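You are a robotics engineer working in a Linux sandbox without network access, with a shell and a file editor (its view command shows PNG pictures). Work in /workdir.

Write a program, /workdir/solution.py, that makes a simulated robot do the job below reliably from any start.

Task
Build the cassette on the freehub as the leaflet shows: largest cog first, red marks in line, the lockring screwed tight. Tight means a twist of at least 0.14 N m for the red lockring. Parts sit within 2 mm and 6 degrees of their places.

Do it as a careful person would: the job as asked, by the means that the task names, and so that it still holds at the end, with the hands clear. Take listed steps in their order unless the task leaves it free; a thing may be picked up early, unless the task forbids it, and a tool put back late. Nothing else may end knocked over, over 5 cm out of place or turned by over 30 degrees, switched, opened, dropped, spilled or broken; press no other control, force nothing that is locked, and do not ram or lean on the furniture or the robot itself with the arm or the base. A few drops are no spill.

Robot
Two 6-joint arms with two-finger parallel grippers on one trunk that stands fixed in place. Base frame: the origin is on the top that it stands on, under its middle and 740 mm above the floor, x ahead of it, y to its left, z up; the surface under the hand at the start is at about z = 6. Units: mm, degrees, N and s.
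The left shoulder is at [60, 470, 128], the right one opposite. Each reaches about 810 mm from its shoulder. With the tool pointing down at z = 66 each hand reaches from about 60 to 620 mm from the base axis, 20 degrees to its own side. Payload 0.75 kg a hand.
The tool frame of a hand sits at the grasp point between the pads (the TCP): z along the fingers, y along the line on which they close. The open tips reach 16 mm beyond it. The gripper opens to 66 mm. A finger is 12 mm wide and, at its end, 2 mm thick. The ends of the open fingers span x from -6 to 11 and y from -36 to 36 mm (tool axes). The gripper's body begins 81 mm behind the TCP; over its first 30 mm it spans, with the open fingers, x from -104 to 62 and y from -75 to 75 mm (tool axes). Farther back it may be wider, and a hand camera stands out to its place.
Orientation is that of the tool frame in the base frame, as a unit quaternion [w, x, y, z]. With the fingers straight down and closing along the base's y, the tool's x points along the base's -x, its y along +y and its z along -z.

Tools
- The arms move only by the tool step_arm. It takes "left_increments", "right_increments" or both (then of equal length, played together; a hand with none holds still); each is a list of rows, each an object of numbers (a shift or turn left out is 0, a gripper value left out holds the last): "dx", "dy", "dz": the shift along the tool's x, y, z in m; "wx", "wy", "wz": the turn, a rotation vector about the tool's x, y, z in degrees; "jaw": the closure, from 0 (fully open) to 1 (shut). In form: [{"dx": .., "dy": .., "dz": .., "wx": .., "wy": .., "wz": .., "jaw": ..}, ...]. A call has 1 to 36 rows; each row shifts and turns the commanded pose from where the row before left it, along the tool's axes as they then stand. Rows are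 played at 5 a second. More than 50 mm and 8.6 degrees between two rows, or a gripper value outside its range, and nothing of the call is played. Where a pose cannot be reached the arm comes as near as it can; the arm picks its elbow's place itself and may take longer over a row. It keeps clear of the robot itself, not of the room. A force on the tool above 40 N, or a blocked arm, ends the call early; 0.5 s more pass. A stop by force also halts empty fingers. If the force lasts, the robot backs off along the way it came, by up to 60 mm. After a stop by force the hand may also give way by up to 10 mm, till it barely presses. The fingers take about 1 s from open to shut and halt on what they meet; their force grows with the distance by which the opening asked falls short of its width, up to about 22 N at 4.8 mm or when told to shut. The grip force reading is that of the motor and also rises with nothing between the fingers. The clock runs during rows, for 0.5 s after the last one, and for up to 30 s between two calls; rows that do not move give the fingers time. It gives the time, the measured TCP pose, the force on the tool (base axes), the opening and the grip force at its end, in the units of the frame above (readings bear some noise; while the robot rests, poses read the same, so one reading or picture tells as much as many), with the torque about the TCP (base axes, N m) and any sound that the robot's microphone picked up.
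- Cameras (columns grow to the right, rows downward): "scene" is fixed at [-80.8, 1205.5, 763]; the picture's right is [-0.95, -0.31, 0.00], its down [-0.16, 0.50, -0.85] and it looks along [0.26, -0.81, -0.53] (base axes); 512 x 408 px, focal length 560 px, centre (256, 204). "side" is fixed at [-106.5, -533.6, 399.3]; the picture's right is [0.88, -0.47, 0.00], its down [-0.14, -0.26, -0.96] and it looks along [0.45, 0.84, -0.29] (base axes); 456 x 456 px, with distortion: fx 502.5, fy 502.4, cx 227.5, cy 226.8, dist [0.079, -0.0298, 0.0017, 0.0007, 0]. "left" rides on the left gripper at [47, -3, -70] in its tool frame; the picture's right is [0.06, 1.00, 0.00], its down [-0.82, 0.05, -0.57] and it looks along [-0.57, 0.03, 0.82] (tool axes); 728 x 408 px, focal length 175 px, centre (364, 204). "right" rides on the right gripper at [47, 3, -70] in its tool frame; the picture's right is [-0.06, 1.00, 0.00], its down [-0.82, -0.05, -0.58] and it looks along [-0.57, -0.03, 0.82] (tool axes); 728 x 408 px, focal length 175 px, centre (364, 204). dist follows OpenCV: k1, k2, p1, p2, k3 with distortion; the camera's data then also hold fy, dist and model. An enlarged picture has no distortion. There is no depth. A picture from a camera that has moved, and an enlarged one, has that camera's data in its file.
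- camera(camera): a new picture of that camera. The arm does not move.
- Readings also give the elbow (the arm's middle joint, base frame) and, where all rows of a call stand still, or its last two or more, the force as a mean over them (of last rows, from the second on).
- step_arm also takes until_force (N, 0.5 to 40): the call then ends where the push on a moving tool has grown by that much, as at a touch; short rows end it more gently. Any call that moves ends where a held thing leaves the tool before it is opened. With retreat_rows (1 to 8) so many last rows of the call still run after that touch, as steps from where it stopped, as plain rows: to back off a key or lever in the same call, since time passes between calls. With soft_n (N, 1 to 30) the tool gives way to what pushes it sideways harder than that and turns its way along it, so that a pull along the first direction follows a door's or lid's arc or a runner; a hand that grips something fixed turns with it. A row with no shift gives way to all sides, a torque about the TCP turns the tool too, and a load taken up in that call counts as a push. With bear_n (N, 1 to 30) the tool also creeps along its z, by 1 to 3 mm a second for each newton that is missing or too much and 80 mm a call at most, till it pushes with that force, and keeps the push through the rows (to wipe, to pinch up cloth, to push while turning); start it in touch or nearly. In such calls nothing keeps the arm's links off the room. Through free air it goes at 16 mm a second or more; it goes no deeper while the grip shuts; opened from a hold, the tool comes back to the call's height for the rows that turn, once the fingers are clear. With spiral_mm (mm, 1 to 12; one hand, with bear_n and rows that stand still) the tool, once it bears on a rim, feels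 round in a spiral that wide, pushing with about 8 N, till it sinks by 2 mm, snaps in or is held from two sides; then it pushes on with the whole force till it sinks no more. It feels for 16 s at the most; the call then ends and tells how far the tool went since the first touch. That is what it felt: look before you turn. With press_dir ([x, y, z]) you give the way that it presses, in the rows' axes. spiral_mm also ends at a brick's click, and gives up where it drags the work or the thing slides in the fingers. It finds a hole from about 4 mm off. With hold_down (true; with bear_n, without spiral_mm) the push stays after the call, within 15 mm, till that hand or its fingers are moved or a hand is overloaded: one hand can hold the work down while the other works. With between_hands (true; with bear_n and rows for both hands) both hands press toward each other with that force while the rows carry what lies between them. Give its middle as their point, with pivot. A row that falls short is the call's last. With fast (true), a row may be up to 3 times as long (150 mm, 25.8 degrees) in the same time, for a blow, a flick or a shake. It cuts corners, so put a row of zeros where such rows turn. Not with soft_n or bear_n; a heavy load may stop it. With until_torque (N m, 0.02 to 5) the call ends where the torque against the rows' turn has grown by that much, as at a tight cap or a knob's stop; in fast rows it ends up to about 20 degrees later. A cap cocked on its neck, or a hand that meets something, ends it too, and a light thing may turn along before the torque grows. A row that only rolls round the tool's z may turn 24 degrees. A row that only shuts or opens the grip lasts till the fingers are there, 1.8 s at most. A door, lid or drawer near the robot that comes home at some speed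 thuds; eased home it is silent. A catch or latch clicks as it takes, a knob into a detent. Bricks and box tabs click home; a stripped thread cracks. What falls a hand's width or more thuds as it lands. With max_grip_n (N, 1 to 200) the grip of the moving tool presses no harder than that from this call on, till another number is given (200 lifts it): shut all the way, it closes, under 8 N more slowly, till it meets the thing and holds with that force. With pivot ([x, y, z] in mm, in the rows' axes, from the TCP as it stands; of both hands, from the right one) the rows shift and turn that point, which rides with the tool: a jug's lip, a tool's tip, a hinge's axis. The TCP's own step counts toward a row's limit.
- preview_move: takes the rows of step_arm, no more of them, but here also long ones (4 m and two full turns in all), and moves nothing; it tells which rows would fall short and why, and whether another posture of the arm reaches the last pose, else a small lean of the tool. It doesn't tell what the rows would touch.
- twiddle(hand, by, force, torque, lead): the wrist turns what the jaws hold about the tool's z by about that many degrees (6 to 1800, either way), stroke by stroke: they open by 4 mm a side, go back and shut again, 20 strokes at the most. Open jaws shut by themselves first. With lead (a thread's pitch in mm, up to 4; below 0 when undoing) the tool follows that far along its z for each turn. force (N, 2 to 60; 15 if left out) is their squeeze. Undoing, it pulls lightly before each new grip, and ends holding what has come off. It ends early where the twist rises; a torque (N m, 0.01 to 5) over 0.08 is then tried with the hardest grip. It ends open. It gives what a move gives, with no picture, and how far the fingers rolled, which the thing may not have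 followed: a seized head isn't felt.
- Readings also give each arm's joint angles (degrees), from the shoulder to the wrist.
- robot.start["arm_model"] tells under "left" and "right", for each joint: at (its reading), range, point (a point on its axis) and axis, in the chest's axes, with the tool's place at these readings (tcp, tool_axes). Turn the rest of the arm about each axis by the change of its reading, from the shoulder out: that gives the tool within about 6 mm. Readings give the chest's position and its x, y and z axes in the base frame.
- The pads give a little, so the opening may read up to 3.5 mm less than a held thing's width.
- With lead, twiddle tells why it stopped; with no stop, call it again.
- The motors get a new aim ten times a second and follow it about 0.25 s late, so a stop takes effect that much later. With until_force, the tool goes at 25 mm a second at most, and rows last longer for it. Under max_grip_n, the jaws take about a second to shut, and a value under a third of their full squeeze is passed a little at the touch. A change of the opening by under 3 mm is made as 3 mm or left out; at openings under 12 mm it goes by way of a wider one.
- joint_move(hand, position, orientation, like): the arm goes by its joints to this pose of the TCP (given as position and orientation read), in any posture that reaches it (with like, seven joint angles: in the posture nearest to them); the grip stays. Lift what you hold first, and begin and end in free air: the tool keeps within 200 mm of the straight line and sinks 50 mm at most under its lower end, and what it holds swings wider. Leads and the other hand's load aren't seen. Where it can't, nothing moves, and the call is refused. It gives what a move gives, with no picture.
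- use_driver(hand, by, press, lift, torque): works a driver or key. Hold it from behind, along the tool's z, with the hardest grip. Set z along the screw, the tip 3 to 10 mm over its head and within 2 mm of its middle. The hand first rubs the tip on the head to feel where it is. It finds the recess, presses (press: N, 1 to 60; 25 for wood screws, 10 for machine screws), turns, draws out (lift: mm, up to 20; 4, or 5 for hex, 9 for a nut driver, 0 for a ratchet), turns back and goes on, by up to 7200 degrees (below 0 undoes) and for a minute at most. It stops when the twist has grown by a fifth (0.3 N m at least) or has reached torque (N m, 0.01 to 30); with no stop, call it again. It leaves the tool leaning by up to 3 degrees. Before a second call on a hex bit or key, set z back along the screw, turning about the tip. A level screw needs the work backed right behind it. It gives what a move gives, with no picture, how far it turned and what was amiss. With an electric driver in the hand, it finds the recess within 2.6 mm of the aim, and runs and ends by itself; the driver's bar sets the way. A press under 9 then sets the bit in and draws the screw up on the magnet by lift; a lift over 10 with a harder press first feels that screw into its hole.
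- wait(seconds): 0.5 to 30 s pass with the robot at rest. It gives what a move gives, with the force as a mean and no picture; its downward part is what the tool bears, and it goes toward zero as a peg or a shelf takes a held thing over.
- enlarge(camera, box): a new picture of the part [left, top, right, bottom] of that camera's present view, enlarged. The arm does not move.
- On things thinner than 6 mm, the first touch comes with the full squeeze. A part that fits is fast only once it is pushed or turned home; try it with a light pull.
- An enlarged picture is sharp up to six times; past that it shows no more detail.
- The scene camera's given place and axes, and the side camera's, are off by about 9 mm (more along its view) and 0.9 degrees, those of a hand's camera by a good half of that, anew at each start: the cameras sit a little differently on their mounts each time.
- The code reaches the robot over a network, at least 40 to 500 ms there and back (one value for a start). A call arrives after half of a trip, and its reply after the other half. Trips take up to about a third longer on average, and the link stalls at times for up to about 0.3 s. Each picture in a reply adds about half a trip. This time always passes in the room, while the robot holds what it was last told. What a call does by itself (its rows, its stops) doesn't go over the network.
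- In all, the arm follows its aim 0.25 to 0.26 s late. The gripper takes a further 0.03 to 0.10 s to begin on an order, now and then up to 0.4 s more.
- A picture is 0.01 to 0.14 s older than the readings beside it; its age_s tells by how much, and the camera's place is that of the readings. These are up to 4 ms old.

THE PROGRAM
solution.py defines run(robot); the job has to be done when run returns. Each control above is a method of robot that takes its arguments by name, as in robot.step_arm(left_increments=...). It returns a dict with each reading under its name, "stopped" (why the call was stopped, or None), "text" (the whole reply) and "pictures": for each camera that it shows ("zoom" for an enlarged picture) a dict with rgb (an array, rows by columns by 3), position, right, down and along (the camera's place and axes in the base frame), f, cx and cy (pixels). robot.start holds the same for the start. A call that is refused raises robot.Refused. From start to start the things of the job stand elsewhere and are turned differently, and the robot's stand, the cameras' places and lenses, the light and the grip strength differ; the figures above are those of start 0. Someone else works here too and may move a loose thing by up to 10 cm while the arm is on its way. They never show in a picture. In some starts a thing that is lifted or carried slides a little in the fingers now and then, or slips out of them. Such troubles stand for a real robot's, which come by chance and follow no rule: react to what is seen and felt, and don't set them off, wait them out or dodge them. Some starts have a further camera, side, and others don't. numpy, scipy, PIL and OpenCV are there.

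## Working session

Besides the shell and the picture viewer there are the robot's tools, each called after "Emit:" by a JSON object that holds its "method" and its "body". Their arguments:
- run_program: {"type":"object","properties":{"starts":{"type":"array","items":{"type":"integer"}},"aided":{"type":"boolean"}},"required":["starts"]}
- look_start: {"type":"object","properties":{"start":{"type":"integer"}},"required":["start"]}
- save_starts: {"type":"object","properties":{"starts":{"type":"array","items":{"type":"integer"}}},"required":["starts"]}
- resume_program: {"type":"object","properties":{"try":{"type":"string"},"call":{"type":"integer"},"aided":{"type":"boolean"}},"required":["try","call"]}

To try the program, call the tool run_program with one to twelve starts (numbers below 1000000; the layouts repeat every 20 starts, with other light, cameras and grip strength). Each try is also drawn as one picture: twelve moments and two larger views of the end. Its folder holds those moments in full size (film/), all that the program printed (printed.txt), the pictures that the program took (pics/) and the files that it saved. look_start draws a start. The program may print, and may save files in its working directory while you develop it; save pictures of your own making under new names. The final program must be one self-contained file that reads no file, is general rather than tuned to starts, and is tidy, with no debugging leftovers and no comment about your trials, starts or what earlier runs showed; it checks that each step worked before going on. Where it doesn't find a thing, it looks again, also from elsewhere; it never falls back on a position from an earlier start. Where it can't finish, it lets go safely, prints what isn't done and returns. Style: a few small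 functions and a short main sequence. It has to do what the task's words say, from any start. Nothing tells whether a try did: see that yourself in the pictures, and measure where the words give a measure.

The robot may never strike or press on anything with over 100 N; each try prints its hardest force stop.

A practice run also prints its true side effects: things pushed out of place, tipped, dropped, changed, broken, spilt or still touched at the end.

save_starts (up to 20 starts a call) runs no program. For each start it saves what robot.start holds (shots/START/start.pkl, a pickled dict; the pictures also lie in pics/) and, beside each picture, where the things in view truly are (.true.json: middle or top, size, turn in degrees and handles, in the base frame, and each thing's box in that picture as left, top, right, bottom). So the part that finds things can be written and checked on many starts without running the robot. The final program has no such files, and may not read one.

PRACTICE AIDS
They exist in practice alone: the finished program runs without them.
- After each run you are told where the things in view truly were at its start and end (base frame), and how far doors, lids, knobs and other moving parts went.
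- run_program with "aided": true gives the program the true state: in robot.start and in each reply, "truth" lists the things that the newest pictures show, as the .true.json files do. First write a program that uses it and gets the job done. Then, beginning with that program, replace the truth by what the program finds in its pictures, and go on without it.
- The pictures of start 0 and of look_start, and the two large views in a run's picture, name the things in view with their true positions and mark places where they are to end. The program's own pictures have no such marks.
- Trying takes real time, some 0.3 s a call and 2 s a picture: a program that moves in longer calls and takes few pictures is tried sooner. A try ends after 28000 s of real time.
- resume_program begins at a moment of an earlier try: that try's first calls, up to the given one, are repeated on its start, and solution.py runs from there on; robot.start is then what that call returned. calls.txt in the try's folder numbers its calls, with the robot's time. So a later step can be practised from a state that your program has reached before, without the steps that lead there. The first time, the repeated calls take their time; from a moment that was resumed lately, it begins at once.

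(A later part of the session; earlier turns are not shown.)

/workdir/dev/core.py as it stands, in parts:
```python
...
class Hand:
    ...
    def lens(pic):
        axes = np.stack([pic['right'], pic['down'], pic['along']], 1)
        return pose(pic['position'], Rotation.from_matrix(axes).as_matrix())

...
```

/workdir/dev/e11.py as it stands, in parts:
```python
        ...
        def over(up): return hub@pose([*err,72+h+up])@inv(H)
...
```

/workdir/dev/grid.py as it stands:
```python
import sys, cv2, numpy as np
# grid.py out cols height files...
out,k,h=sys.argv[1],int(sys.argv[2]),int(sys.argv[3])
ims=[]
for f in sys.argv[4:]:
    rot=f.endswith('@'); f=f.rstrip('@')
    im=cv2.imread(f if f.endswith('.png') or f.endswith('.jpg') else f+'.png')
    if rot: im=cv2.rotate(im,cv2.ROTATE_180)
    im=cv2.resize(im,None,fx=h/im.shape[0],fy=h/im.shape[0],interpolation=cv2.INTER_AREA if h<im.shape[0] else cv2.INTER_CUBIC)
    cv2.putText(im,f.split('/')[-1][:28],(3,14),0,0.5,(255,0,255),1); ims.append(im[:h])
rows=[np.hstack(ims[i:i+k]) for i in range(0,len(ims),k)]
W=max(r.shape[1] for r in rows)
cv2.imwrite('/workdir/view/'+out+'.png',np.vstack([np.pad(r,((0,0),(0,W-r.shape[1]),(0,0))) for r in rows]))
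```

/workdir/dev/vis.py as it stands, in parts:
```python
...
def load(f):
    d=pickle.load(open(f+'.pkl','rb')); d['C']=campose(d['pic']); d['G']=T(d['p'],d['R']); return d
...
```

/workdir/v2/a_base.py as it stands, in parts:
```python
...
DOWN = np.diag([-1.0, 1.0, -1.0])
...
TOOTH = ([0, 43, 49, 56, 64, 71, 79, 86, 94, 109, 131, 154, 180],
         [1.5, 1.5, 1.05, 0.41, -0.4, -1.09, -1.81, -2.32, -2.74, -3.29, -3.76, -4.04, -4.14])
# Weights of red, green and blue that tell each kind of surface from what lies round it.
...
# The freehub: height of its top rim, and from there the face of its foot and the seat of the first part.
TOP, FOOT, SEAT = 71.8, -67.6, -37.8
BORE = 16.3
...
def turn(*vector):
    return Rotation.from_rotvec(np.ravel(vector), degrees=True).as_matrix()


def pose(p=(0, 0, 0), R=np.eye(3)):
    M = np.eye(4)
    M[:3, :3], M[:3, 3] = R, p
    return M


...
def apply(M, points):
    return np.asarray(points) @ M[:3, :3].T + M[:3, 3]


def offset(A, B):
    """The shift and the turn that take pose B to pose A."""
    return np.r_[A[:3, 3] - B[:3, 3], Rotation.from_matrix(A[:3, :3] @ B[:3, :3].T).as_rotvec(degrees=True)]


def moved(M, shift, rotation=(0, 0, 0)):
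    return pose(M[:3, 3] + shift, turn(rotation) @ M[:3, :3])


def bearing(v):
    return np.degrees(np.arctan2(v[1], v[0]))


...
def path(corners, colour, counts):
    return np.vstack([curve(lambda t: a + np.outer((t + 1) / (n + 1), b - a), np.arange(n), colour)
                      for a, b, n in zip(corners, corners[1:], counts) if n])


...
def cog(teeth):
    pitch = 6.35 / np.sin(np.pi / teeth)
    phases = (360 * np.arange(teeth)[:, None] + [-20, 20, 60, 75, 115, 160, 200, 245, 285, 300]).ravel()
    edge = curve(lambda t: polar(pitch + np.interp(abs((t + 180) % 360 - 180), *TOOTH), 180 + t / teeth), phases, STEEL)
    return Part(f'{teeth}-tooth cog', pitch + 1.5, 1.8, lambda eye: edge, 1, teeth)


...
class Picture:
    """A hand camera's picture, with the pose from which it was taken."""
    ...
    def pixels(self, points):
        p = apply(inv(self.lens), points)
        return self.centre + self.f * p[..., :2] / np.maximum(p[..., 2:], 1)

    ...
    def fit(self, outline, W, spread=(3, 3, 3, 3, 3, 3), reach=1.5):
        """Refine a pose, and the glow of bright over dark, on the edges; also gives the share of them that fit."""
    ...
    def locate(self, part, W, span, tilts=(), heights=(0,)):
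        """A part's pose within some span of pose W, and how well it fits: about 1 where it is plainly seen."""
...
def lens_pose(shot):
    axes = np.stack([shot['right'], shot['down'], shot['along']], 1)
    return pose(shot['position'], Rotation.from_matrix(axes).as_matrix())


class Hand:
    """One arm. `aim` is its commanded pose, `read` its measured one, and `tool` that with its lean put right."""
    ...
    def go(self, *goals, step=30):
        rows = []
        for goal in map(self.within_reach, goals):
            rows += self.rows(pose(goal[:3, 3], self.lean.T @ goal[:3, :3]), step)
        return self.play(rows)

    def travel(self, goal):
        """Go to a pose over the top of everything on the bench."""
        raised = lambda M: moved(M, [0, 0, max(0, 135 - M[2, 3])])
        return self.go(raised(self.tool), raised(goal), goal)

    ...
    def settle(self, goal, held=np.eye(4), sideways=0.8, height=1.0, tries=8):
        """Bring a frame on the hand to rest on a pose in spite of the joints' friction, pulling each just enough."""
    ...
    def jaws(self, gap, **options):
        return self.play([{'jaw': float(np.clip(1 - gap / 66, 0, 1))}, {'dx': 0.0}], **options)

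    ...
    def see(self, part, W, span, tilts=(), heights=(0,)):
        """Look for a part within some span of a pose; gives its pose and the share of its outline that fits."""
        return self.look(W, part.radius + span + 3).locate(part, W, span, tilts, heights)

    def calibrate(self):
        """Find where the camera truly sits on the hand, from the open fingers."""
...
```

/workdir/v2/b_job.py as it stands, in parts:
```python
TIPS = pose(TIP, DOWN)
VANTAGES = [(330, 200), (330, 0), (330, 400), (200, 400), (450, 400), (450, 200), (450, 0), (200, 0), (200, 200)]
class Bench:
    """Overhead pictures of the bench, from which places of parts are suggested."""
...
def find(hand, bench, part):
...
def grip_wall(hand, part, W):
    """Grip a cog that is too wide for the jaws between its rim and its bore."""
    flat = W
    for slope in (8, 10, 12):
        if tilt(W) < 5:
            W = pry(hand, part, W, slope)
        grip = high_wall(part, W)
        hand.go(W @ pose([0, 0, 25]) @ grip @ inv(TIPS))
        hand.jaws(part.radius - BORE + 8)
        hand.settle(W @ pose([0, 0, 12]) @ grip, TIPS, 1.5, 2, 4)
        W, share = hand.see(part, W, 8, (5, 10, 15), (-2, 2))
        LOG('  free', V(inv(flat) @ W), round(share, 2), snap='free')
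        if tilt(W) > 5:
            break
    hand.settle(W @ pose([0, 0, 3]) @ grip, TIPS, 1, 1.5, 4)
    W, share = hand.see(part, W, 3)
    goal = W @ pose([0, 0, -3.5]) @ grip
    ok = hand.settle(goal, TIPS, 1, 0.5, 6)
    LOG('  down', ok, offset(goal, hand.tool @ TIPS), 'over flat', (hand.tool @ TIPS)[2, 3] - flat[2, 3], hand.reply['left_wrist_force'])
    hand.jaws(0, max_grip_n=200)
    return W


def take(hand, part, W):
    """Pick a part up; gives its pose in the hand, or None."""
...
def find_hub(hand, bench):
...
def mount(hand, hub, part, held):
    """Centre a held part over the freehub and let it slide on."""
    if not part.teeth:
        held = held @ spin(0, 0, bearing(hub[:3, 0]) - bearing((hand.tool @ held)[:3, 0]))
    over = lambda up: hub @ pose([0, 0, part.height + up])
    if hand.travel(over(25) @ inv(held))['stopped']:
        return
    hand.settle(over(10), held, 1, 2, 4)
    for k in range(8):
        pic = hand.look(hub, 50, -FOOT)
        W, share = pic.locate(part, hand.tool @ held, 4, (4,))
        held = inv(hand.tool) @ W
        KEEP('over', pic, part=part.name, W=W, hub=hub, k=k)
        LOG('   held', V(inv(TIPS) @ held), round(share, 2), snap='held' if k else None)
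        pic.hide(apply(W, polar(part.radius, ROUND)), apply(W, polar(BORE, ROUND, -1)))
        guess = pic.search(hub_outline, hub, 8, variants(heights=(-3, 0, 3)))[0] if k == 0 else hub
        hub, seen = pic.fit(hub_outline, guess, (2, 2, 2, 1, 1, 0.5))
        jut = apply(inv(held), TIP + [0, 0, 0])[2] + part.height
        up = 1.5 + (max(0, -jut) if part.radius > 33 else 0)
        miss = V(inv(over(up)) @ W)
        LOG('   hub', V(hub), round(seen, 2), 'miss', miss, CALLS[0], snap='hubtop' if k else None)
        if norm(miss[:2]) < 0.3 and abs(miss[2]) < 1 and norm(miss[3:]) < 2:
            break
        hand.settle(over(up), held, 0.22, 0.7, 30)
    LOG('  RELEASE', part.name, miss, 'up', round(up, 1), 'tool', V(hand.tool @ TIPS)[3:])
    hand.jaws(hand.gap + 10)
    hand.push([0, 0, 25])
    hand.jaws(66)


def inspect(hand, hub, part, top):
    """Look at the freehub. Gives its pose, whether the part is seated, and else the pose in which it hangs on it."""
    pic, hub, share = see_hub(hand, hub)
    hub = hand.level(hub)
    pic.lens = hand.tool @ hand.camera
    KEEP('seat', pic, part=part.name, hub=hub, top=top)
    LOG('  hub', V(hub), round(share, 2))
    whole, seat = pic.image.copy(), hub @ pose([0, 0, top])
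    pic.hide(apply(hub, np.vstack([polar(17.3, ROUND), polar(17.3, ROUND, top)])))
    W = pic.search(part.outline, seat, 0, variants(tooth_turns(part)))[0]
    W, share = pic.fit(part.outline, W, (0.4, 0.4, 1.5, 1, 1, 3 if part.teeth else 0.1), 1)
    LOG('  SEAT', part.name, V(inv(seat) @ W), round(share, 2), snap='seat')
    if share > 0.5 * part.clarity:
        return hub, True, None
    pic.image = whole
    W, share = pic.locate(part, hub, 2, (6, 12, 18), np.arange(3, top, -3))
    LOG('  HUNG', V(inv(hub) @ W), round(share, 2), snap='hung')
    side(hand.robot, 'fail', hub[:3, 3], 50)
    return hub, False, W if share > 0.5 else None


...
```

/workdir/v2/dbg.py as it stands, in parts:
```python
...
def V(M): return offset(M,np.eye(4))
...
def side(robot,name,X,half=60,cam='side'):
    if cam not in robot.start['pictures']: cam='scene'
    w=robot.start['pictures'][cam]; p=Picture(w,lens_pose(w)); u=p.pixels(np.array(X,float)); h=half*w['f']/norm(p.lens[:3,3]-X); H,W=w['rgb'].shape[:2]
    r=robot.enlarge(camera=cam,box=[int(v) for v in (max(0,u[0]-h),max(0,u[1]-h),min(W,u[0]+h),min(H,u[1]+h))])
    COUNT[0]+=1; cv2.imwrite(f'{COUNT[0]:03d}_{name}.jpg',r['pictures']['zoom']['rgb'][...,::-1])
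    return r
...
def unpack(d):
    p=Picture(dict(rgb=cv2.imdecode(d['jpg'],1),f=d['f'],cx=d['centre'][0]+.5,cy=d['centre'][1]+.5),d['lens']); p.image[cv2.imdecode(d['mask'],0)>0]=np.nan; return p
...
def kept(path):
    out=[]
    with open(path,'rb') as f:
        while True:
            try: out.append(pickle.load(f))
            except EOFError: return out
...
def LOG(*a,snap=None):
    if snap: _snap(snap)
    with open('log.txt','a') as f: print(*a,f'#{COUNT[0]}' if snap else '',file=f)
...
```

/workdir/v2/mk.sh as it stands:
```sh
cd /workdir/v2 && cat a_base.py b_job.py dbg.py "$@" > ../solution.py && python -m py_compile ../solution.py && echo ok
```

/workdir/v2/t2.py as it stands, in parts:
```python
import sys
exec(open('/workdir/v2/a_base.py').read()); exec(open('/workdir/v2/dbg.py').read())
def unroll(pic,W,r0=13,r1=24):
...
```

View /workdir/view/out.png

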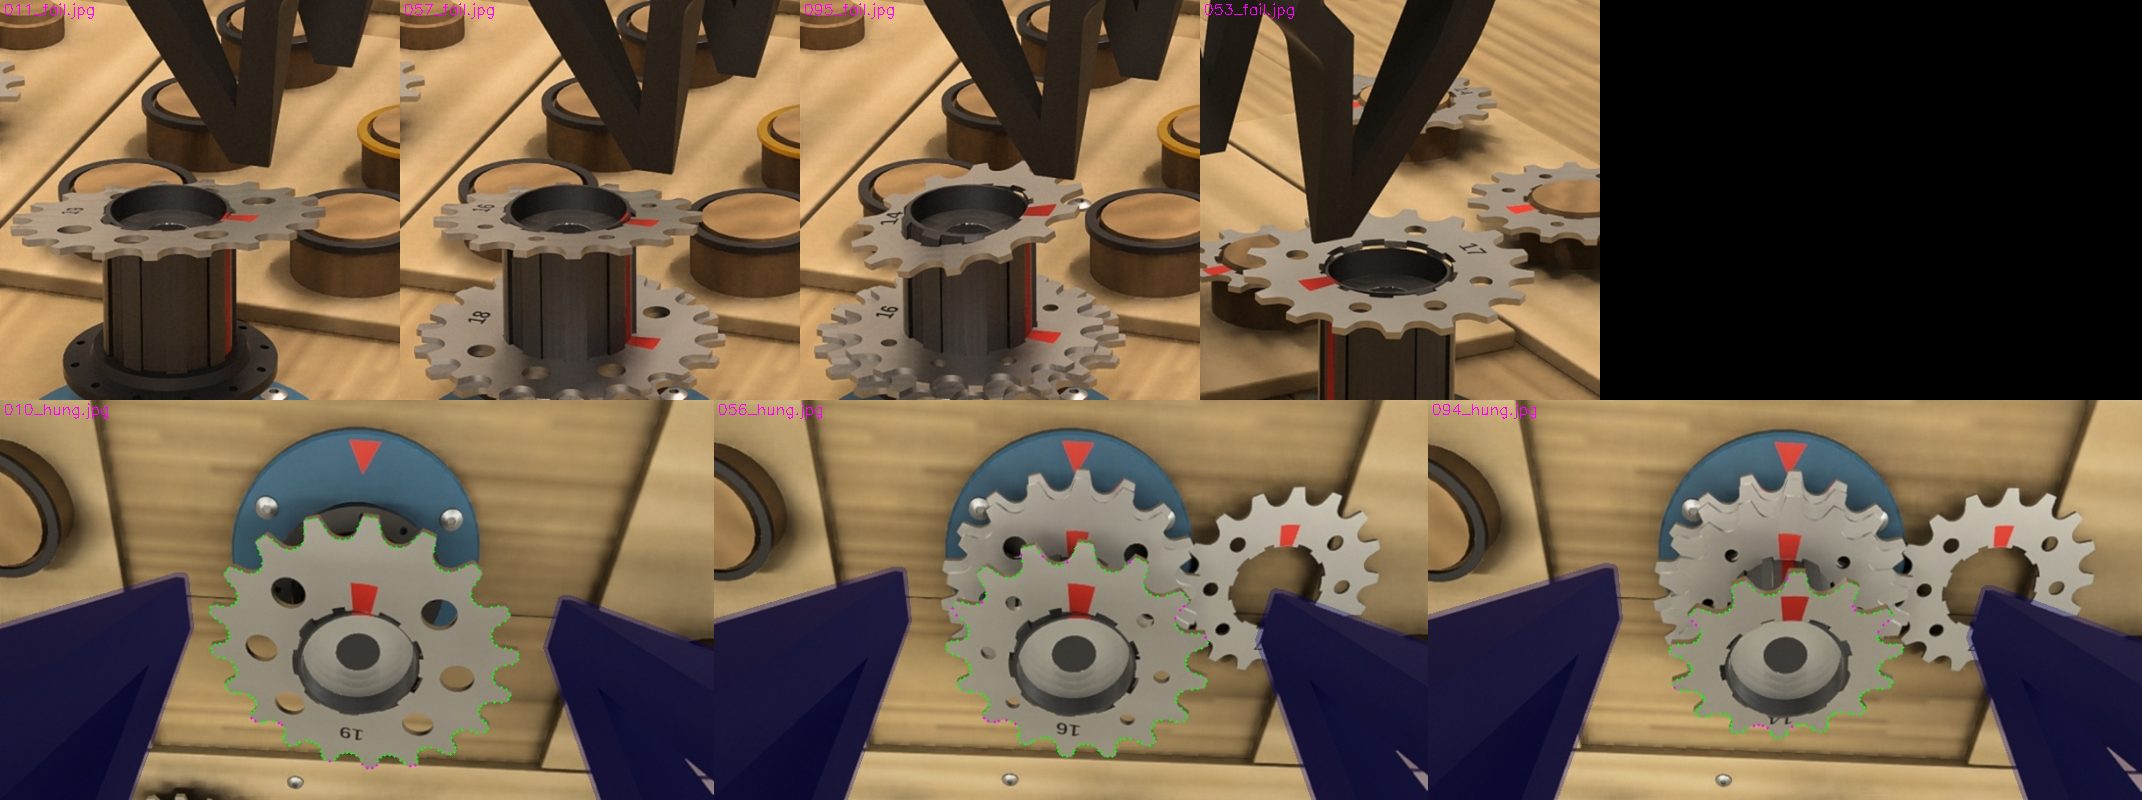

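```bash
cd /workdir; grep -h "SEAT gold" runs/01[678]_start*/log.txt | sed -E 's/ +/ /g'; python - <<'E'
import json,glob
t=json.load(open(sorted(glob.glob('/workdir/shots/0/pics/*scene.true.json'))[0]))
for o in (t if isinstance(t,list) else t.get('things',t)): print(o)
E
```

```text
 SEAT gold shim [ 0.13 -0.15 -0.6 0.41 -0.13 0. ] 0.59 #8
 SEAT gold shim [ 0.2 0.04 -0.89 -0.02 -0.22 0. ] 0.7 #12
 SEAT gold shim [ 0.1 0.08 -1.13 0.1 -0.21 0. ] 0.7 #8
{'name': 'gold base shim', 'centre': [295.0, 30.0, 21.0], 'size': [41.0, 42.0, 2.0], 'yaw': -90.0, 'tilt': 0, 'foot_top_z': [20.0, 22.0], 'box': [244, 188, 260, 197]}
{'name': 'nineteen-tooth cog', 'centre': [245.0, 355.0, 21.0], 'size': [79.0, 80.0, 2.0], 'yaw': -98.0, 'tilt': 0, 'foot_top_z': [20.0, 22.0], 'box': [208, 261, 247, 287]}
{'name': 'black cog spacer', 'centre': [225.0, 100.0, 21.0], 'size': [41.0, 42.0, 3.0], 'yaw': -90.0, 'tilt': 0, 'foot_top_z': [20.0, 23.0], 'box': [262, 206, 279, 216]}
{'name': 'eighteen-tooth cog', 'centre': [455.0, 145.0, 21.0], 'size': [75.0, 76.0, 2.0], 'yaw': -91.0, 'tilt': 0, 'foot_top_z': [20.0, 22.0], 'box': [160, 197, 191, 214]}
{'name': 'black cog spacer', 'centre': [225.0, 30.0, 21.0], 'size': [41.0, 42.0, 3.0], 'yaw': -90.0, 'tilt': 0, 'foot_top_z': [20.0, 23.0], 'box': [270, 191, 286, 201]}
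{'name': 'seventeen-tooth cog', 'centre': [350.0, 465.0, 21.0], 'size': [71.0, 72.0, 2.0], 'yaw': -84.0, 'tilt': 0, 'foot_top_z': [20.0, 22.0], 'box': [139, 285, 176, 311]}
{'name': 'black cog spacer', 'centre': [225.0, -40.0, 21.0], 'size': [41.0, 42.0, 3.0], 'yaw': -90.0, 'tilt': 0, 'foot_top_z': [20.0, 23.0], 'box': [277, 179, 293, 187]}
{'name': 'sixteen-tooth cog', 'centre': [455.0, 355.0, 21.0], 'size': [67.0, 68.0, 2.0], 'yaw': -94.0, 'tilt': 0, 'foot_top_z': [20.0, 22.0], 'box': [119, 246, 152, 266]}
{'name': 'black cog spacer', 'centre': [295.0, 100.0, 21.0], 'size': [41.0, 42.0, 3.0], 'yaw': -90.0, 'tilt': 0, 'foot_top_z': [20.0, 23.0], 'box': [235, 201, 252, 211]}
{'name': 'fifteen-tooth cog', 'centre': [455.0, 45.0, 21.0], 'size': [63.0, 64.0, 2.0], 'yaw': -87.0, 'tilt': 0, 'foot_top_z': [20.0, 22.0], 'box': [179, 179, 204, 193]}
{'name': 'black cog spacer', 'centre': [295.0, -40.0, 21.0], 'size': [41.0, 42.0, 3.0], 'yaw': -90.0, 'tilt': 0, 'foot_top_z': [20.0, 23.0], 'box': [252, 175, 268, 183]}
{'name': 'fourteen-tooth cog', 'centre': [455.0, 465.0, 21.0], 'size': [59.0, 60.0, 2.0], 'yaw': -97.0, 'tilt': 0, 'foot_top_z': [20.0, 22.0], 'box': [94, 278, 125, 298]}
{'name': 'black cog spacer', 'centre': [365.0, 100.0, 21.0], 'size': [41.0, 42.0, 3.0], 'yaw': -90.0, 'tilt': 0, 'foot_top_z': [20.0, 23.0], 'box': [208, 197, 225, 207]}
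{'name': 'thirteen-tooth cog', 'centre': [245.0, 465.0, 21.0], 'size': [55.0, 56.0, 2.0], 'yaw': -90.0, 'tilt': 0, 'foot_top_z': [20.0, 22.0], 'box': [193, 298, 223, 320]}
{'name': 'black cog spacer', 'centre': [365.0, 30.0, 21.0], 'size': [41.0, 42.0, 3.0], 'yaw': -90.0, 'tilt': 0, 'foot_top_z': [20.0, 23.0], 'box': [218, 184, 234, 192]}
{'name': 'twelve-tooth cog', 'centre': [350.0, 355.0, 21.0], 'size': [51.0, 52.0, 2.0], 'yaw': -83.0, 'tilt': 0, 'foot_top_z': [20.0, 22.0], 'box': [168, 256, 193, 273]}
```

```bash
cd /workdir; cat v2/a_base.py v2/b_job.py v2/dbg.py > /tmp/S.py; cat > dev/c1.py <<'E'
import sys; sys.path.insert(0,'/tmp')
from S import *
for run_,idx in (('020_start2',None),('020_start0',None),('020_start1',None),('019_start0',None),('019_start2',None)):
    for i,k in enumerate(kept(f'/workdir/runs/{run_}/kept.pkl')):
        if k['tag']!='seat': continue
        pic=unpack(k['pic']); hub=k['hub']; part=cog(int(k['part'][:2]))
        best=None
        for z,tl in ((k['top'],()),(1,(5,10))):
            W,sh=pic.locate(part,hub@pose([0,0,z]),2,tl,(-2,0,2))
            for _ in range(2): W,sh=pic.fit(part.outline,W,(9,9,9,9,9,9),0.7)
            if best is None or sh>best[1]: best=W,sh
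        W,sh=best
        if sh<0.6: continue
        rel=inv(hub)@W; eye=apply(inv(hub),pic.lens[:3,3]); c=apply(rel,[0,0,-.9])
        s=eye[0]/(eye[0]-c[0]); 
        print(run_,i,k['part'][:2],V(rel),round(sh,2),'scale',round(s,4),'on axis',eye+(rel[:3,3]-eye)*s,'top',round(k['top'],1))
E
python dev/c1.py
```

```text
020_start2 2 19 [-1.1  -0.34  0.39  9.82  5.47 -0.01] 0.92 scale 1.0148 on axis [ 0.09 -0.22 -1.42] top -36.0
020_start2 11 19 [ -1.09  -0.12 -34.12   0.04  -0.21  -0.62] 0.82 scale 1.0136 on axis [ -0.    -0.03 -36.26] top -36.0
020_start2 14 18 [ -0.98  -0.04 -32.61   0.09  -0.07  -0.03] 0.61 scale 1.0123 on axis [ -0.     0.04 -34.51] top -34.2
020_start2 21 16 [-1.19 -0.32  0.11  8.95  2.77 -0.28] 0.88 scale 1.0151 on axis [ 0.04 -0.18 -1.7 ] top -32.4
020_start2 22 16 [-1.23 -0.34 -0.09 10.26  3.55  0.24] 0.93 scale 1.0163 on axis [ 0.06 -0.22 -2.05] top -32.4
020_start2 35 14 [-1.21  0.01  0.83 -4.37 11.11  0.12] 0.86 scale 1.0169 on axis [ 0.18  0.16 -1.18] top -32.4
020_start0 20 17 [-1.67 -0.92  2.84  3.7  -1.62 -0.65] 0.81 scale 1.0189 on axis [-0.03 -0.91  0.74] top -36.0
020_start0 26 16 [-0.17 -1.79  3.03 11.79  9.89  6.27] 0.82 scale 1.0039 on axis [ 0.16 -1.79  2.58] top -36.0
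020_start0 35 16 [ 0.82 -0.03  3.12  0.22 11.26 -0.01] 0.84 scale 0.9927 on axis [ 0.17 -0.04  3.95] top -36.0
020_start0 44 16 [ 1.26 -0.93  3.11  3.12  9.83 -0.49] 0.83 scale 0.9875 on axis [ 0.15 -0.94  4.55] top -36.0
020_start1 9 18 [-0.63 -0.95  3.05  2.9   5.33  1.61] 0.85 scale 1.0087 on axis [ 0.09 -0.9   2.08] top -36.0
020_start1 18 18 [-0.94  1.44  2.98 -6.19  0.84  0.18] 0.84 scale 1.012 on axis [0.01 1.53 1.59] top -36.0
020_start1 27 18 [ 0.24  2.31  2.85 -6.91  4.25  0.69] 0.81 scale 0.9978 on axis [0.07 2.28 3.08] top -36.0
019_start0 4 19 [ 1.11 -2.3   2.95  9.38  9.99 -0.98] 0.81 scale 0.9892 on axis [ 0.15 -2.27  4.22] top -36.0
019_start2 4 19 [-1.09 -2.02  3.14  8.41  0.62 -0.16] 0.86 scale 1.0135 on axis [ 0.01 -1.95  1.51] top -36.0
```

```bash
cd /workdir; sed -n '1,30p' runs/020_start0/log.txt | sed -E 's/ +/ /g; s/\[ /[/g' | tail -16| cut -c1-150; sed -n '66,84p' runs/020_start0/calls.txt | tr '\n' ';'; python dev/grid.py out 3 400 runs/020_start0/005_free.jpg runs/020_start0/006_lifted.jpg runs/020_start0/008_hubtop.jpg
```

```text
 lifted [-0.47 -27.04 3.01 0.4 0.24 20.52] 0.83 23.2 #6
 held [-0.49 -27.1 2.84 0.23 0.41 20.32] 0.91 
 hub [310.54 218.89 72.59 -0.2 -0.13 2.58] 0.91 miss [-0.35 2.47 8.33 -0.14 0.09 0.03] 45 
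 held [-0.56 -27.08 2.9 0.28 0.34 20.29] 0.88 #7
 hub [310.41 219.13 72.51 -0.27 -0.18 2.61] 0.93 miss [0.27 -0.04 0.43 -0.01 -0.09 -0.12] 59 #8
 RELEASE 19-tooth cog [0.27 -0.04 0.43 -0.01 -0.09 -0.12] up 2.7 tool [-0.5 -0.66 -17.8 ] 
 hub [309.78 221.62 72.74 -0. 0. 2.72] 0.91 
 SEAT 19-tooth cog [0. 0.09 0.11 0.06 -0.15 0.9 ] 0.03 #9
 HUNG [23.16 -3.29 -30.43 5.4 8.94 7.12] 0.12 #10
18-tooth cog 0 98.5 63 
 place 18-tooth cog (450, 200) [455.63 149.32 25.93 -0.49 -0.15 1.07] 0.99 
 found [454.06 149.36 24.72 -0.36 -0.21 1.43] 1.0 #12
 under [1.8 -0.11 -0.18 -0.14 -0.41 0.38] #13
 pry [0.28 -1.4 -0.08 0.56 0.02 -2.08] 0.99 48.5 [458.9 164.09 39.07] 
 pry [0.21 -1.06 -0.28 0.01 -0.03 -1.79] 0.99 48.5 [457.72 164.81 39.07] 
 pry [0.24 -1.1 0. -0. 0. -1.79] 0.99 48.5 [457.23 164.78 39.7 ] 
66 82.7 s step_arm;67 83.7 s step_arm;68 84.8 s step_arm;69 85.8 s step_arm;70 86.8 s step_arm;71 87.9 s step_arm;72 88.9 s step_arm;73 89.9 s step_arm;74 91.0 s step_arm;75 92.0 s step_arm;76 92.1 s enlarge;77 94.0 s step_arm;78 95.0 s step_arm;79 96.7 s step_arm;80 98.5 s step_arm;81 98.7 s enlarge;82 112.2 s enlarge;83 115.6 s step_arm;84 115.8 s enlarge;
```

View /workdir/view/out.png

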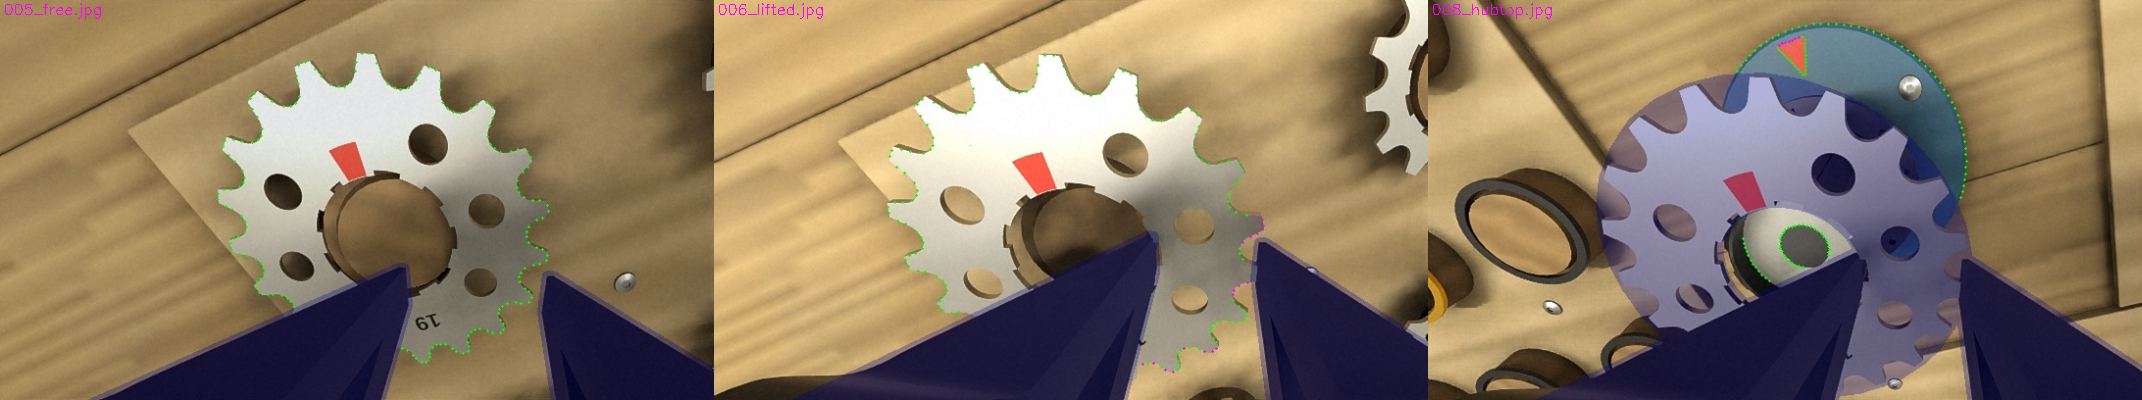

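```bash
cd /workdir; cat > solution.py <<'E'
import cv2, numpy as np
N=[0]
def shot(robot,cam,box):
    r=robot.enlarge(camera=cam,box=box); N[0]+=1; cv2.imwrite(f'{N[0]:02d}_{cam}.jpg',r['pictures']['zoom']['rgb'][...,::-1])
def st(r): print(r['time'],r['left_position'],r['left_finger_gap'],r['left_finger_force'],r['left_wrist_force'],r['stopped'],[l for l in r['text'].split('\n') if not l.startswith(('left','right','chest','time'))])
def run(robot):
    B=[205,225,265,285]
    shot(robot,'side',B)
    st(robot.step_arm(left_increments=[{'jaw':1-33.2/66},{'dx':0.},{'dx':0.}])); shot(robot,'side',B); shot(robot,'left',[230,110,450,240])
    st(robot.step_arm(left_increments=[{'dz':-.025},{'dx':0.}])); shot(robot,'side',B); shot(robot,'left',[230,110,450,240])
    st(robot.step_arm(left_increments=[{'jaw':0},{'dx':0.},{'dx':0.}])); shot(robot,'side',B)
E
python - <<'E'
import sys,pickle; sys.path.insert(0,'/tmp')
from S import *
w=pickle.load(open('/workdir/shots/0/start.pkl','rb'))['pictures']['side']; print(Picture(w,lens_pose(w)).pixels(np.array([310,215,75.])))
E
```

```text
[233.7  259.33]
```

Emit:
{"method": "resume_program", "body": {"try": "020_start0", "call": 76}}

```text
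start 0: the program ran to its end; ended at 98 s after 9 calls; force stops 0; side effects: none; picture: runs/021_start0/film.png
truly, at the start (base frame, mm): gold base shim middle [295.0, 30.0, 21.0], turned -90.0 degrees; nineteen-tooth cog middle [245.0, 355.0, 21.0], turned -98.0 degrees; black cog spacer middle [225.0, 100.0, 21.0], turned -90.0 degrees; eighteen-tooth cog middle [455.0, 145.0, 21.0], turned -91.0 degrees; black cog spacer middle [225.0, 30.0, 21.0], turned -90.0 degrees; seventeen-tooth cog middle [350.0, 465.0, 21.0], turned -84.0 degrees; black cog spacer middle [225.0, -40.0, 21.0], turned -90.0 degrees; sixteen-tooth cog middle [455.0, 355.0, 21.0], turned -94.0 degrees; black cog spacer middle [295.0, 100.0, 21.0], turned -90.0 degrees; fifteen-tooth cog middle [455.0, 45.0, 21.0], turned -87.0 degrees; black cog spacer middle [295.0, -40.0, 21.0], turned -90.0 degrees; fourteen-tooth cog middle [455.0, 465.0, 21.0], turned -97.0 degrees; black cog spacer middle [365.0, 100.0, 21.0], turned -90.0 degrees; thirteen-tooth cog middle [245.0, 465.0, 21.0], turned -90.0 degrees; black cog spacer middle [365.0, 30.0, 21.0], turned -90.0 degrees; twelve-tooth cog middle [350.0, 355.0, 21.0], turned -83.0 degrees
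truly, at the end (base frame, mm): gold base shim middle [295.0, 30.0, 21.0], turned -90.0 degrees; nineteen-tooth cog middle [313.0, 214.0, 72.0], turned -91.0 degrees; black cog spacer middle [225.0, 100.0, 21.0], turned -90.0 degrees; eighteen-tooth cog middle [455.0, 145.0, 21.0], turned -91.0 degrees; black cog spacer middle [225.0, 30.0, 21.0], turned -90.0 degrees; seventeen-tooth cog middle [350.0, 465.0, 21.0], turned -84.0 degrees; black cog spacer middle [225.0, -40.0, 21.0], turned -90.0 degrees; sixteen-tooth cog middle [455.0, 355.0, 21.0], turned -94.0 degrees; black cog spacer middle [295.0, 100.0, 21.0], turned -90.0 degrees; fifteen-tooth cog middle [455.0, 45.0, 21.0], turned -87.0 degrees; black cog spacer middle [295.0, -40.0, 21.0], turned -90.0 degrees; fourteen-tooth cog middle [455.0, 465.0, 21.0], turned -97.0 degrees; black cog spacer middle [365.0, 100.0, 21.0], turned -90.0 degrees; thirteen-tooth cog middle [245.0, 465.0, 21.0], turned -90.0 degrees; black cog spacer middle [365.0, 30.0, 21.0], turned -90.0 degrees; twelve-tooth cog middle [350.0, 355.0, 21.0], turned -83.0 degrees
93.9 [324.0, 243.6, 91.5] 33.1 0.0 [6.4, -4.7, 0.4] None []
95.3 [321.9, 245.5, 111.5] 33.1 0.0 [1.5, -0.3, -6.6] None []
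97.3 [321.9, 245.5, 112.6] 66.0 0.1 [0.3, 0.6, -6.5] None []
```

```bash
cd /workdir; python dev/grid.py out 3 400 runs/021_start0/0*.jpg
```

```text
(no output)
```

View /workdir/view/out.png

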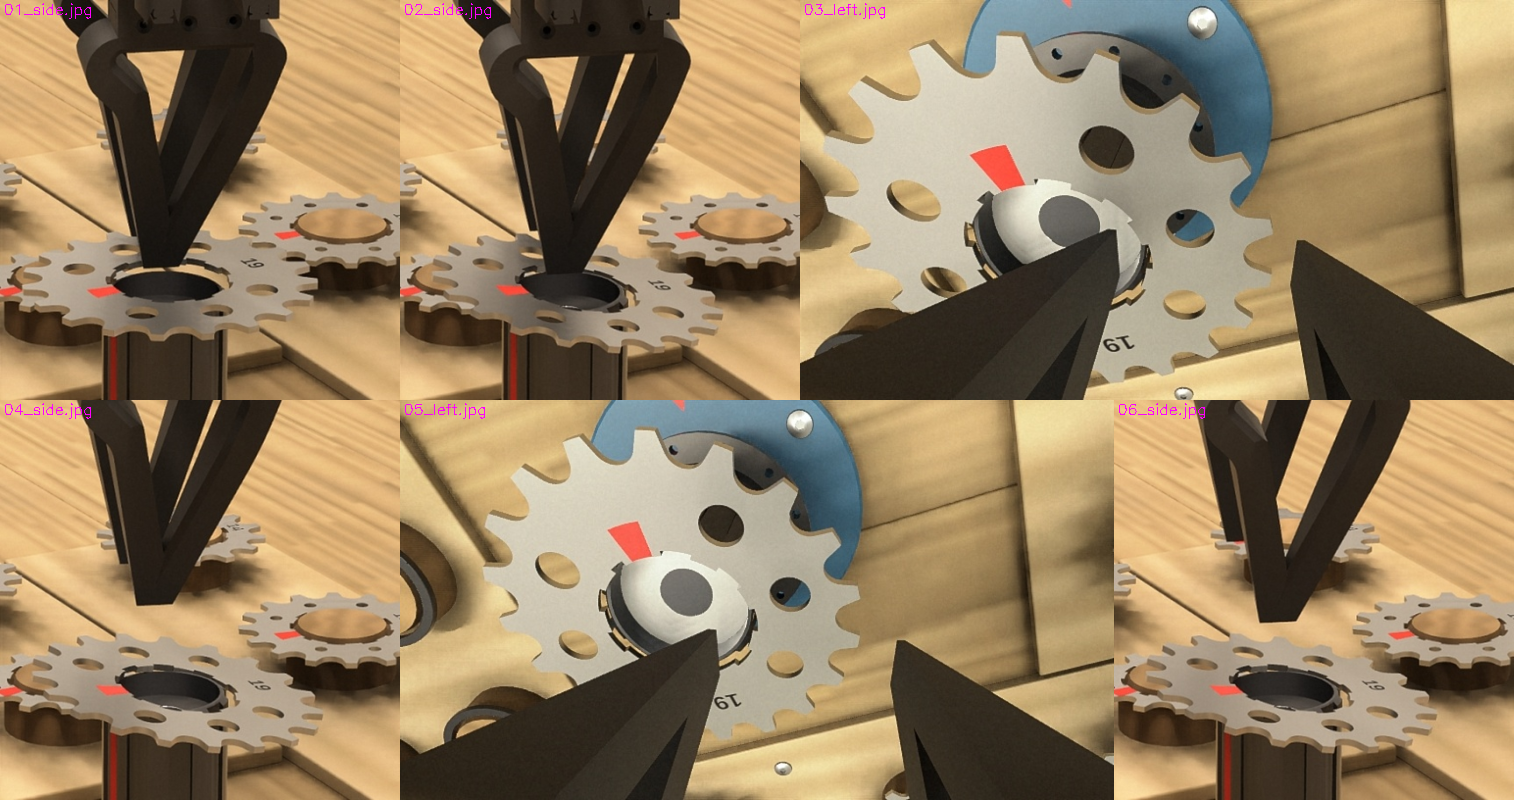

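```bash
cd /workdir
python - <<'E'
p='/workdir/v2/a_base.py'; s=open(p).read()
s=s.replace("[1.5, 1.5, 1.05, 0.41, -0.4, -1.09, -1.81, -2.32, -2.74, -3.29, -3.76, -4.04, -4.14]","[2, 2, 1.55, 0.91, 0.1, -0.59, -1.31, -1.82, -2.24, -2.79, -3.26, -3.54, -3.64]")
s=s.replace("TOP, FOOT, SEAT = 71.8, -67.6, -37.8","TOP, FOOT, SEAT = 71.8, -67.6, -38.1")
open(p,'w').write(s)
p='/workdir/v2/b_job.py'; s=open(p).read()
s=s.replace('''    goal = W @ pose([0, 0, -3.5]) @ grip
    ok = hand.settle(goal, TIPS, 1, 0.5, 6)''','''    goal = W @ pose([0, 0, -2.8]) @ grip
    ok = hand.settle(goal, TIPS, 1, 0.5, 4)''')
s=s.replace('''hand.reply['left_wrist_force'])
    hand.jaws(0, max_grip_n=200)''','''hand.reply['left_wrist_force'])
    hand.jaws(0, max_grip_n=10)''')
s=s.replace('''def inspect(''','''def press(hand, hub, part, W, top):
    """Level a part that hangs askew with two fingertips, drawing it toward its high side."""
    uphill = W[2, :2] @ W[:2, :2].T
    uphill = np.r_[uphill / norm(uphill), 0]
    above = lambda z, aside: pose(apply(hub, [0, 0, z]) + aside * uphill, turn(0, 0, bearing(uphill) % 180 - 90))
    hand.jaws(39)
    hand.go(above(25, 0) @ inv(TIPS))
    hand.settle(above(14, 0), TIPS, 1.5, 2, 4)
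    W, share = hand.see(part, W, 5)
    hub = moved(hub, (W[:3, 3] - LASTW[0][:3, 3]) * (share > 0.5))
    hand.settle(above(7, -1), TIPS, 1, 1.5, 4)
    for z, aside in ((2, 1.5), (max(-3, top), 2)):
        hand.settle(above(z, aside), TIPS, 1, 1, 2)
        LOG('  press', z, offset(above(z, aside), hand.tool @ TIPS)[:3], hand.reply['left_wrist_force'])
    hand.go(above(25, 0) @ inv(TIPS))
    hand.jaws(66)


def inspect(''').replace("    hand.jaws(39)\n","    first = W\n    hand.jaws(39)\n").replace("LASTW[0]","first")
s=s.replace("for k in range(8):","for k in range(6):").replace("hand.settle(over(up), held, 0.22, 0.7, 30)","hand.settle(over(up), held, 0.2, 0.7, 20)")
s=s.replace("W, share = pic.locate(part, hub, 2, (6, 12, 18), np.arange(3, top, -3))","W, share = pic.locate(part, hub, 4, (6, 12), np.arange(1, top, -3))")
open(p,'w').write(s)
E
cat > v2/x2.py <<'E'
def run(robot):
    left, right = Hand(robot, 'left'), Hand(robot, 'right')
    left.calibrate(); right.travel(pose([300, -330, 260], DOWN))
    bench = Bench(left, VANTAGES); hub = find_hub(left, bench); top = SEAT
    for N in (19,18,17,16,14,13):
        part=cog(N); top+=part.height
        LOG(part.name,0,left.reply['time'],CALLS[0])
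        W=find(left,bench,part)
        held=None if W is None else take(left,part,W)
        if held is not None: mount(left,hub,part,held)
        for attempt in range(4):
            hub,ok,W=inspect(left,hub,part,top)
            if ok or W is None or attempt==3: break
            press(left,hub,part,W,top)
        if not ok:
            if W is not None: return
            top-=part.height
E
sh v2/mk.sh x2.py
```

```text
ok
```

Emit:
{"method": "run_program", "body": {"starts": [0,1,2]}}

```text
start 0: the program ran to its end; ended at 471 s after 368 calls; force stops 0; side effects: none; picture: runs/022_start0/film.png
truly, at the start (base frame, mm): gold base shim middle [295.0, 30.0, 21.0], turned -90.0 degrees; nineteen-tooth cog middle [245.0, 355.0, 21.0], turned -98.0 degrees; black cog spacer middle [225.0, 100.0, 21.0], turned -90.0 degrees; eighteen-tooth cog middle [455.0, 145.0, 21.0], turned -91.0 degrees; black cog spacer middle [225.0, 30.0, 21.0], turned -90.0 degrees; seventeen-tooth cog middle [350.0, 465.0, 21.0], turned -84.0 degrees; black cog spacer middle [225.0, -40.0, 21.0], turned -90.0 degrees; sixteen-tooth cog middle [455.0, 355.0, 21.0], turned -94.0 degrees; black cog spacer middle [295.0, 100.0, 21.0], turned -90.0 degrees; fifteen-tooth cog middle [455.0, 45.0, 21.0], turned -87.0 degrees; black cog spacer middle [295.0, -40.0, 21.0], turned -90.0 degrees; fourteen-tooth cog middle [455.0, 465.0, 21.0], turned -97.0 degrees; black cog spacer middle [365.0, 100.0, 21.0], turned -90.0 degrees; thirteen-tooth cog middle [245.0, 465.0, 21.0], turned -90.0 degrees; black cog spacer middle [365.0, 30.0, 21.0], turned -90.0 degrees; twelve-tooth cog middle [350.0, 355.0, 21.0], turned -83.0 degrees
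truly, at the end (base frame, mm): gold base shim middle [295.0, 30.0, 21.0], turned -90.0 degrees; nineteen-tooth cog middle [241.0, 353.0, 21.0], turned -74.0 degrees; black cog spacer middle [225.0, 100.0, 21.0], turned -90.0 degrees; eighteen-tooth cog middle [310.0, 215.0, 35.0], turned -90.0 degrees; black cog spacer middle [225.0, 30.0, 21.0], turned -90.0 degrees; seventeen-tooth cog middle [351.0, 461.0, 21.0], turned -80.0 degrees; black cog spacer middle [225.0, -40.0, 21.0], turned -90.0 degrees; sixteen-tooth cog middle [451.0, 351.0, 21.0], turned -96.0 degrees; black cog spacer middle [295.0, 100.0, 21.0], turned -90.0 degrees; fifteen-tooth cog middle [455.0, 45.0, 21.0], turned -87.0 degrees; black cog spacer middle [295.0, -40.0, 21.0], turned -90.0 degrees; fourteen-tooth cog middle [310.0, 215.0, 37.0], turned -90.0 degrees; black cog spacer middle [365.0, 100.0, 21.0], turned -90.0 degrees; thirteen-tooth cog middle [310.0, 215.0, 38.0], turned -91.0 degrees; black cog spacer middle [365.0, 30.0, 21.0], turned -90.0 degrees; twelve-tooth cog middle [350.0, 355.0, 21.0], turned -83.0 degrees

start 1: the program ran to its end; ended at 607 s after 447 calls; force stops 0; side effects: none; picture: runs/022_start1/film.png
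truly, at the start (base frame, mm): gold base shim middle [295.0, -20.0, 21.0], turned -90.0 degrees; nineteen-tooth cog middle [245.0, 305.0, 21.0], turned -98.0 degrees; black cog spacer middle [225.0, 50.0, 21.0], turned -90.0 degrees; eighteen-tooth cog middle [455.0, 95.0, 21.0], turned -91.0 degrees; black cog spacer middle [225.0, -20.0, 21.0], turned -90.0 degrees; seventeen-tooth cog middle [350.0, 415.0, 21.0], turned -84.0 degrees; black cog spacer middle [225.0, -90.0, 21.0], turned -90.0 degrees; sixteen-tooth cog middle [455.0, 305.0, 21.0], turned -94.0 degrees; black cog spacer middle [295.0, 50.0, 21.0], turned -90.0 degrees; fifteen-tooth cog middle [455.0, -5.0, 21.0], turned -87.0 degrees; black cog spacer middle [295.0, -90.0, 21.0], turned -90.0 degrees; fourteen-tooth cog middle [455.0, 415.0, 21.0], turned -97.0 degrees; black cog spacer middle [365.0, 50.0, 21.0], turned -90.0 degrees; thirteen-tooth cog middle [245.0, 415.0, 21.0], turned -90.0 degrees; black cog spacer middle [365.0, -20.0, 21.0], turned -90.0 degrees; twelve-tooth cog middle [350.0, 305.0, 21.0], turned -83.0 degrees
truly, at the end (base frame, mm): gold base shim middle [295.0, -20.0, 21.0], turned -90.0 degrees; nineteen-tooth cog middle [245.0, 303.0, 22.0], turned -97.0 degrees; black cog spacer middle [225.0, 50.0, 21.0], turned -90.0 degrees; eighteen-tooth cog middle [456.0, 93.0, 22.0], turned -90.0 degrees; black cog spacer middle [225.0, -20.0, 21.0], turned -90.0 degrees; seventeen-tooth cog middle [351.0, 410.0, 21.0], turned -79.0 degrees; black cog spacer middle [225.0, -90.0, 21.0], turned -90.0 degrees; sixteen-tooth cog middle [310.0, 165.0, 35.0], turned -89.0 degrees; black cog spacer middle [295.0, 50.0, 21.0], turned -90.0 degrees; fifteen-tooth cog middle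 [455.0, -5.0, 21.0], turned -87.0 degrees; black cog spacer middle [295.0, -90.0, 21.0], turned -90.0 degrees; fourteen-tooth cog middle [310.0, 165.0, 37.0], turned -89.0 degrees; black cog spacer middle [365.0, 50.0, 21.0], turned -90.0 degrees; thirteen-tooth cog middle [310.0, 165.0, 38.0], turned -89.0 degrees; black cog spacer middle [365.0, -20.0, 21.0], turned -90.0 degrees; twelve-tooth cog middle [350.0, 305.0, 21.0], turned -83.0 degrees

start 2: the program ran to its end; ended at 889 s after 562 calls; force stops 0; side effects: none; picture: runs/022_start2/film.png
truly, at the start (base frame, mm): gold base shim middle [295.0, 30.0, 21.0], turned -90.0 degrees; nineteen-tooth cog middle [245.0, 355.0, 21.0], turned -98.0 degrees; black cog spacer middle [225.0, 100.0, 21.0], turned -90.0 degrees; eighteen-tooth cog middle [455.0, 145.0, 21.0], turned -91.0 degrees; black cog spacer middle [225.0, 30.0, 21.0], turned -90.0 degrees; seventeen-tooth cog middle [350.0, 465.0, 21.0], turned -84.0 degrees; black cog spacer middle [225.0, -40.0, 21.0], turned -90.0 degrees; sixteen-tooth cog middle [455.0, 355.0, 21.0], turned -94.0 degrees; black cog spacer middle [295.0, 100.0, 21.0], turned -90.0 degrees; fifteen-tooth cog middle [455.0, 45.0, 21.0], turned -87.0 degrees; black cog spacer middle [295.0, -40.0, 21.0], turned -90.0 degrees; fourteen-tooth cog middle [455.0, 465.0, 21.0], turned -97.0 degrees; black cog spacer middle [365.0, 100.0, 21.0], turned -90.0 degrees; thirteen-tooth cog middle [245.0, 465.0, 21.0], turned -90.0 degrees; black cog spacer middle [365.0, 30.0, 21.0], turned -90.0 degrees; twelve-tooth cog middle [350.0, 355.0, 21.0], turned -83.0 degrees
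truly, at the end (base frame, mm): gold base shim middle [295.0, 30.0, 21.0], turned -90.0 degrees; nineteen-tooth cog middle [243.0, 352.0, 22.0], turned -97.0 degrees; black cog spacer middle [225.0, 100.0, 21.0], turned -90.0 degrees; eighteen-tooth cog middle [310.0, 215.0, 35.0], turned -90.0 degrees; black cog spacer middle [225.0, 30.0, 21.0], turned -90.0 degrees; seventeen-tooth cog middle [310.0, 215.0, 37.0], turned -90.0 degrees; black cog spacer middle [225.0, -40.0, 21.0], turned -90.0 degrees; sixteen-tooth cog middle [310.0, 215.0, 38.0], turned -90.0 degrees; black cog spacer middle [295.0, 100.0, 21.0], turned -90.0 degrees; fifteen-tooth cog middle [455.0, 45.0, 21.0], turned -87.0 degrees; black cog spacer middle [295.0, -40.0, 21.0], turned -90.0 degrees; fourteen-tooth cog middle [405.0, 360.0, 9.0], turned -95.0 degrees; black cog spacer middle [365.0, 100.0, 21.0], turned -90.0 degrees; thirteen-tooth cog middle [310.0, 215.0, 40.0], turned -91.0 degrees; black cog spacer middle [365.0, 30.0, 21.0], turned -90.0 degrees; twelve-tooth cog middle [357.0, 357.0, 20.0], turned -89.0 degrees
```

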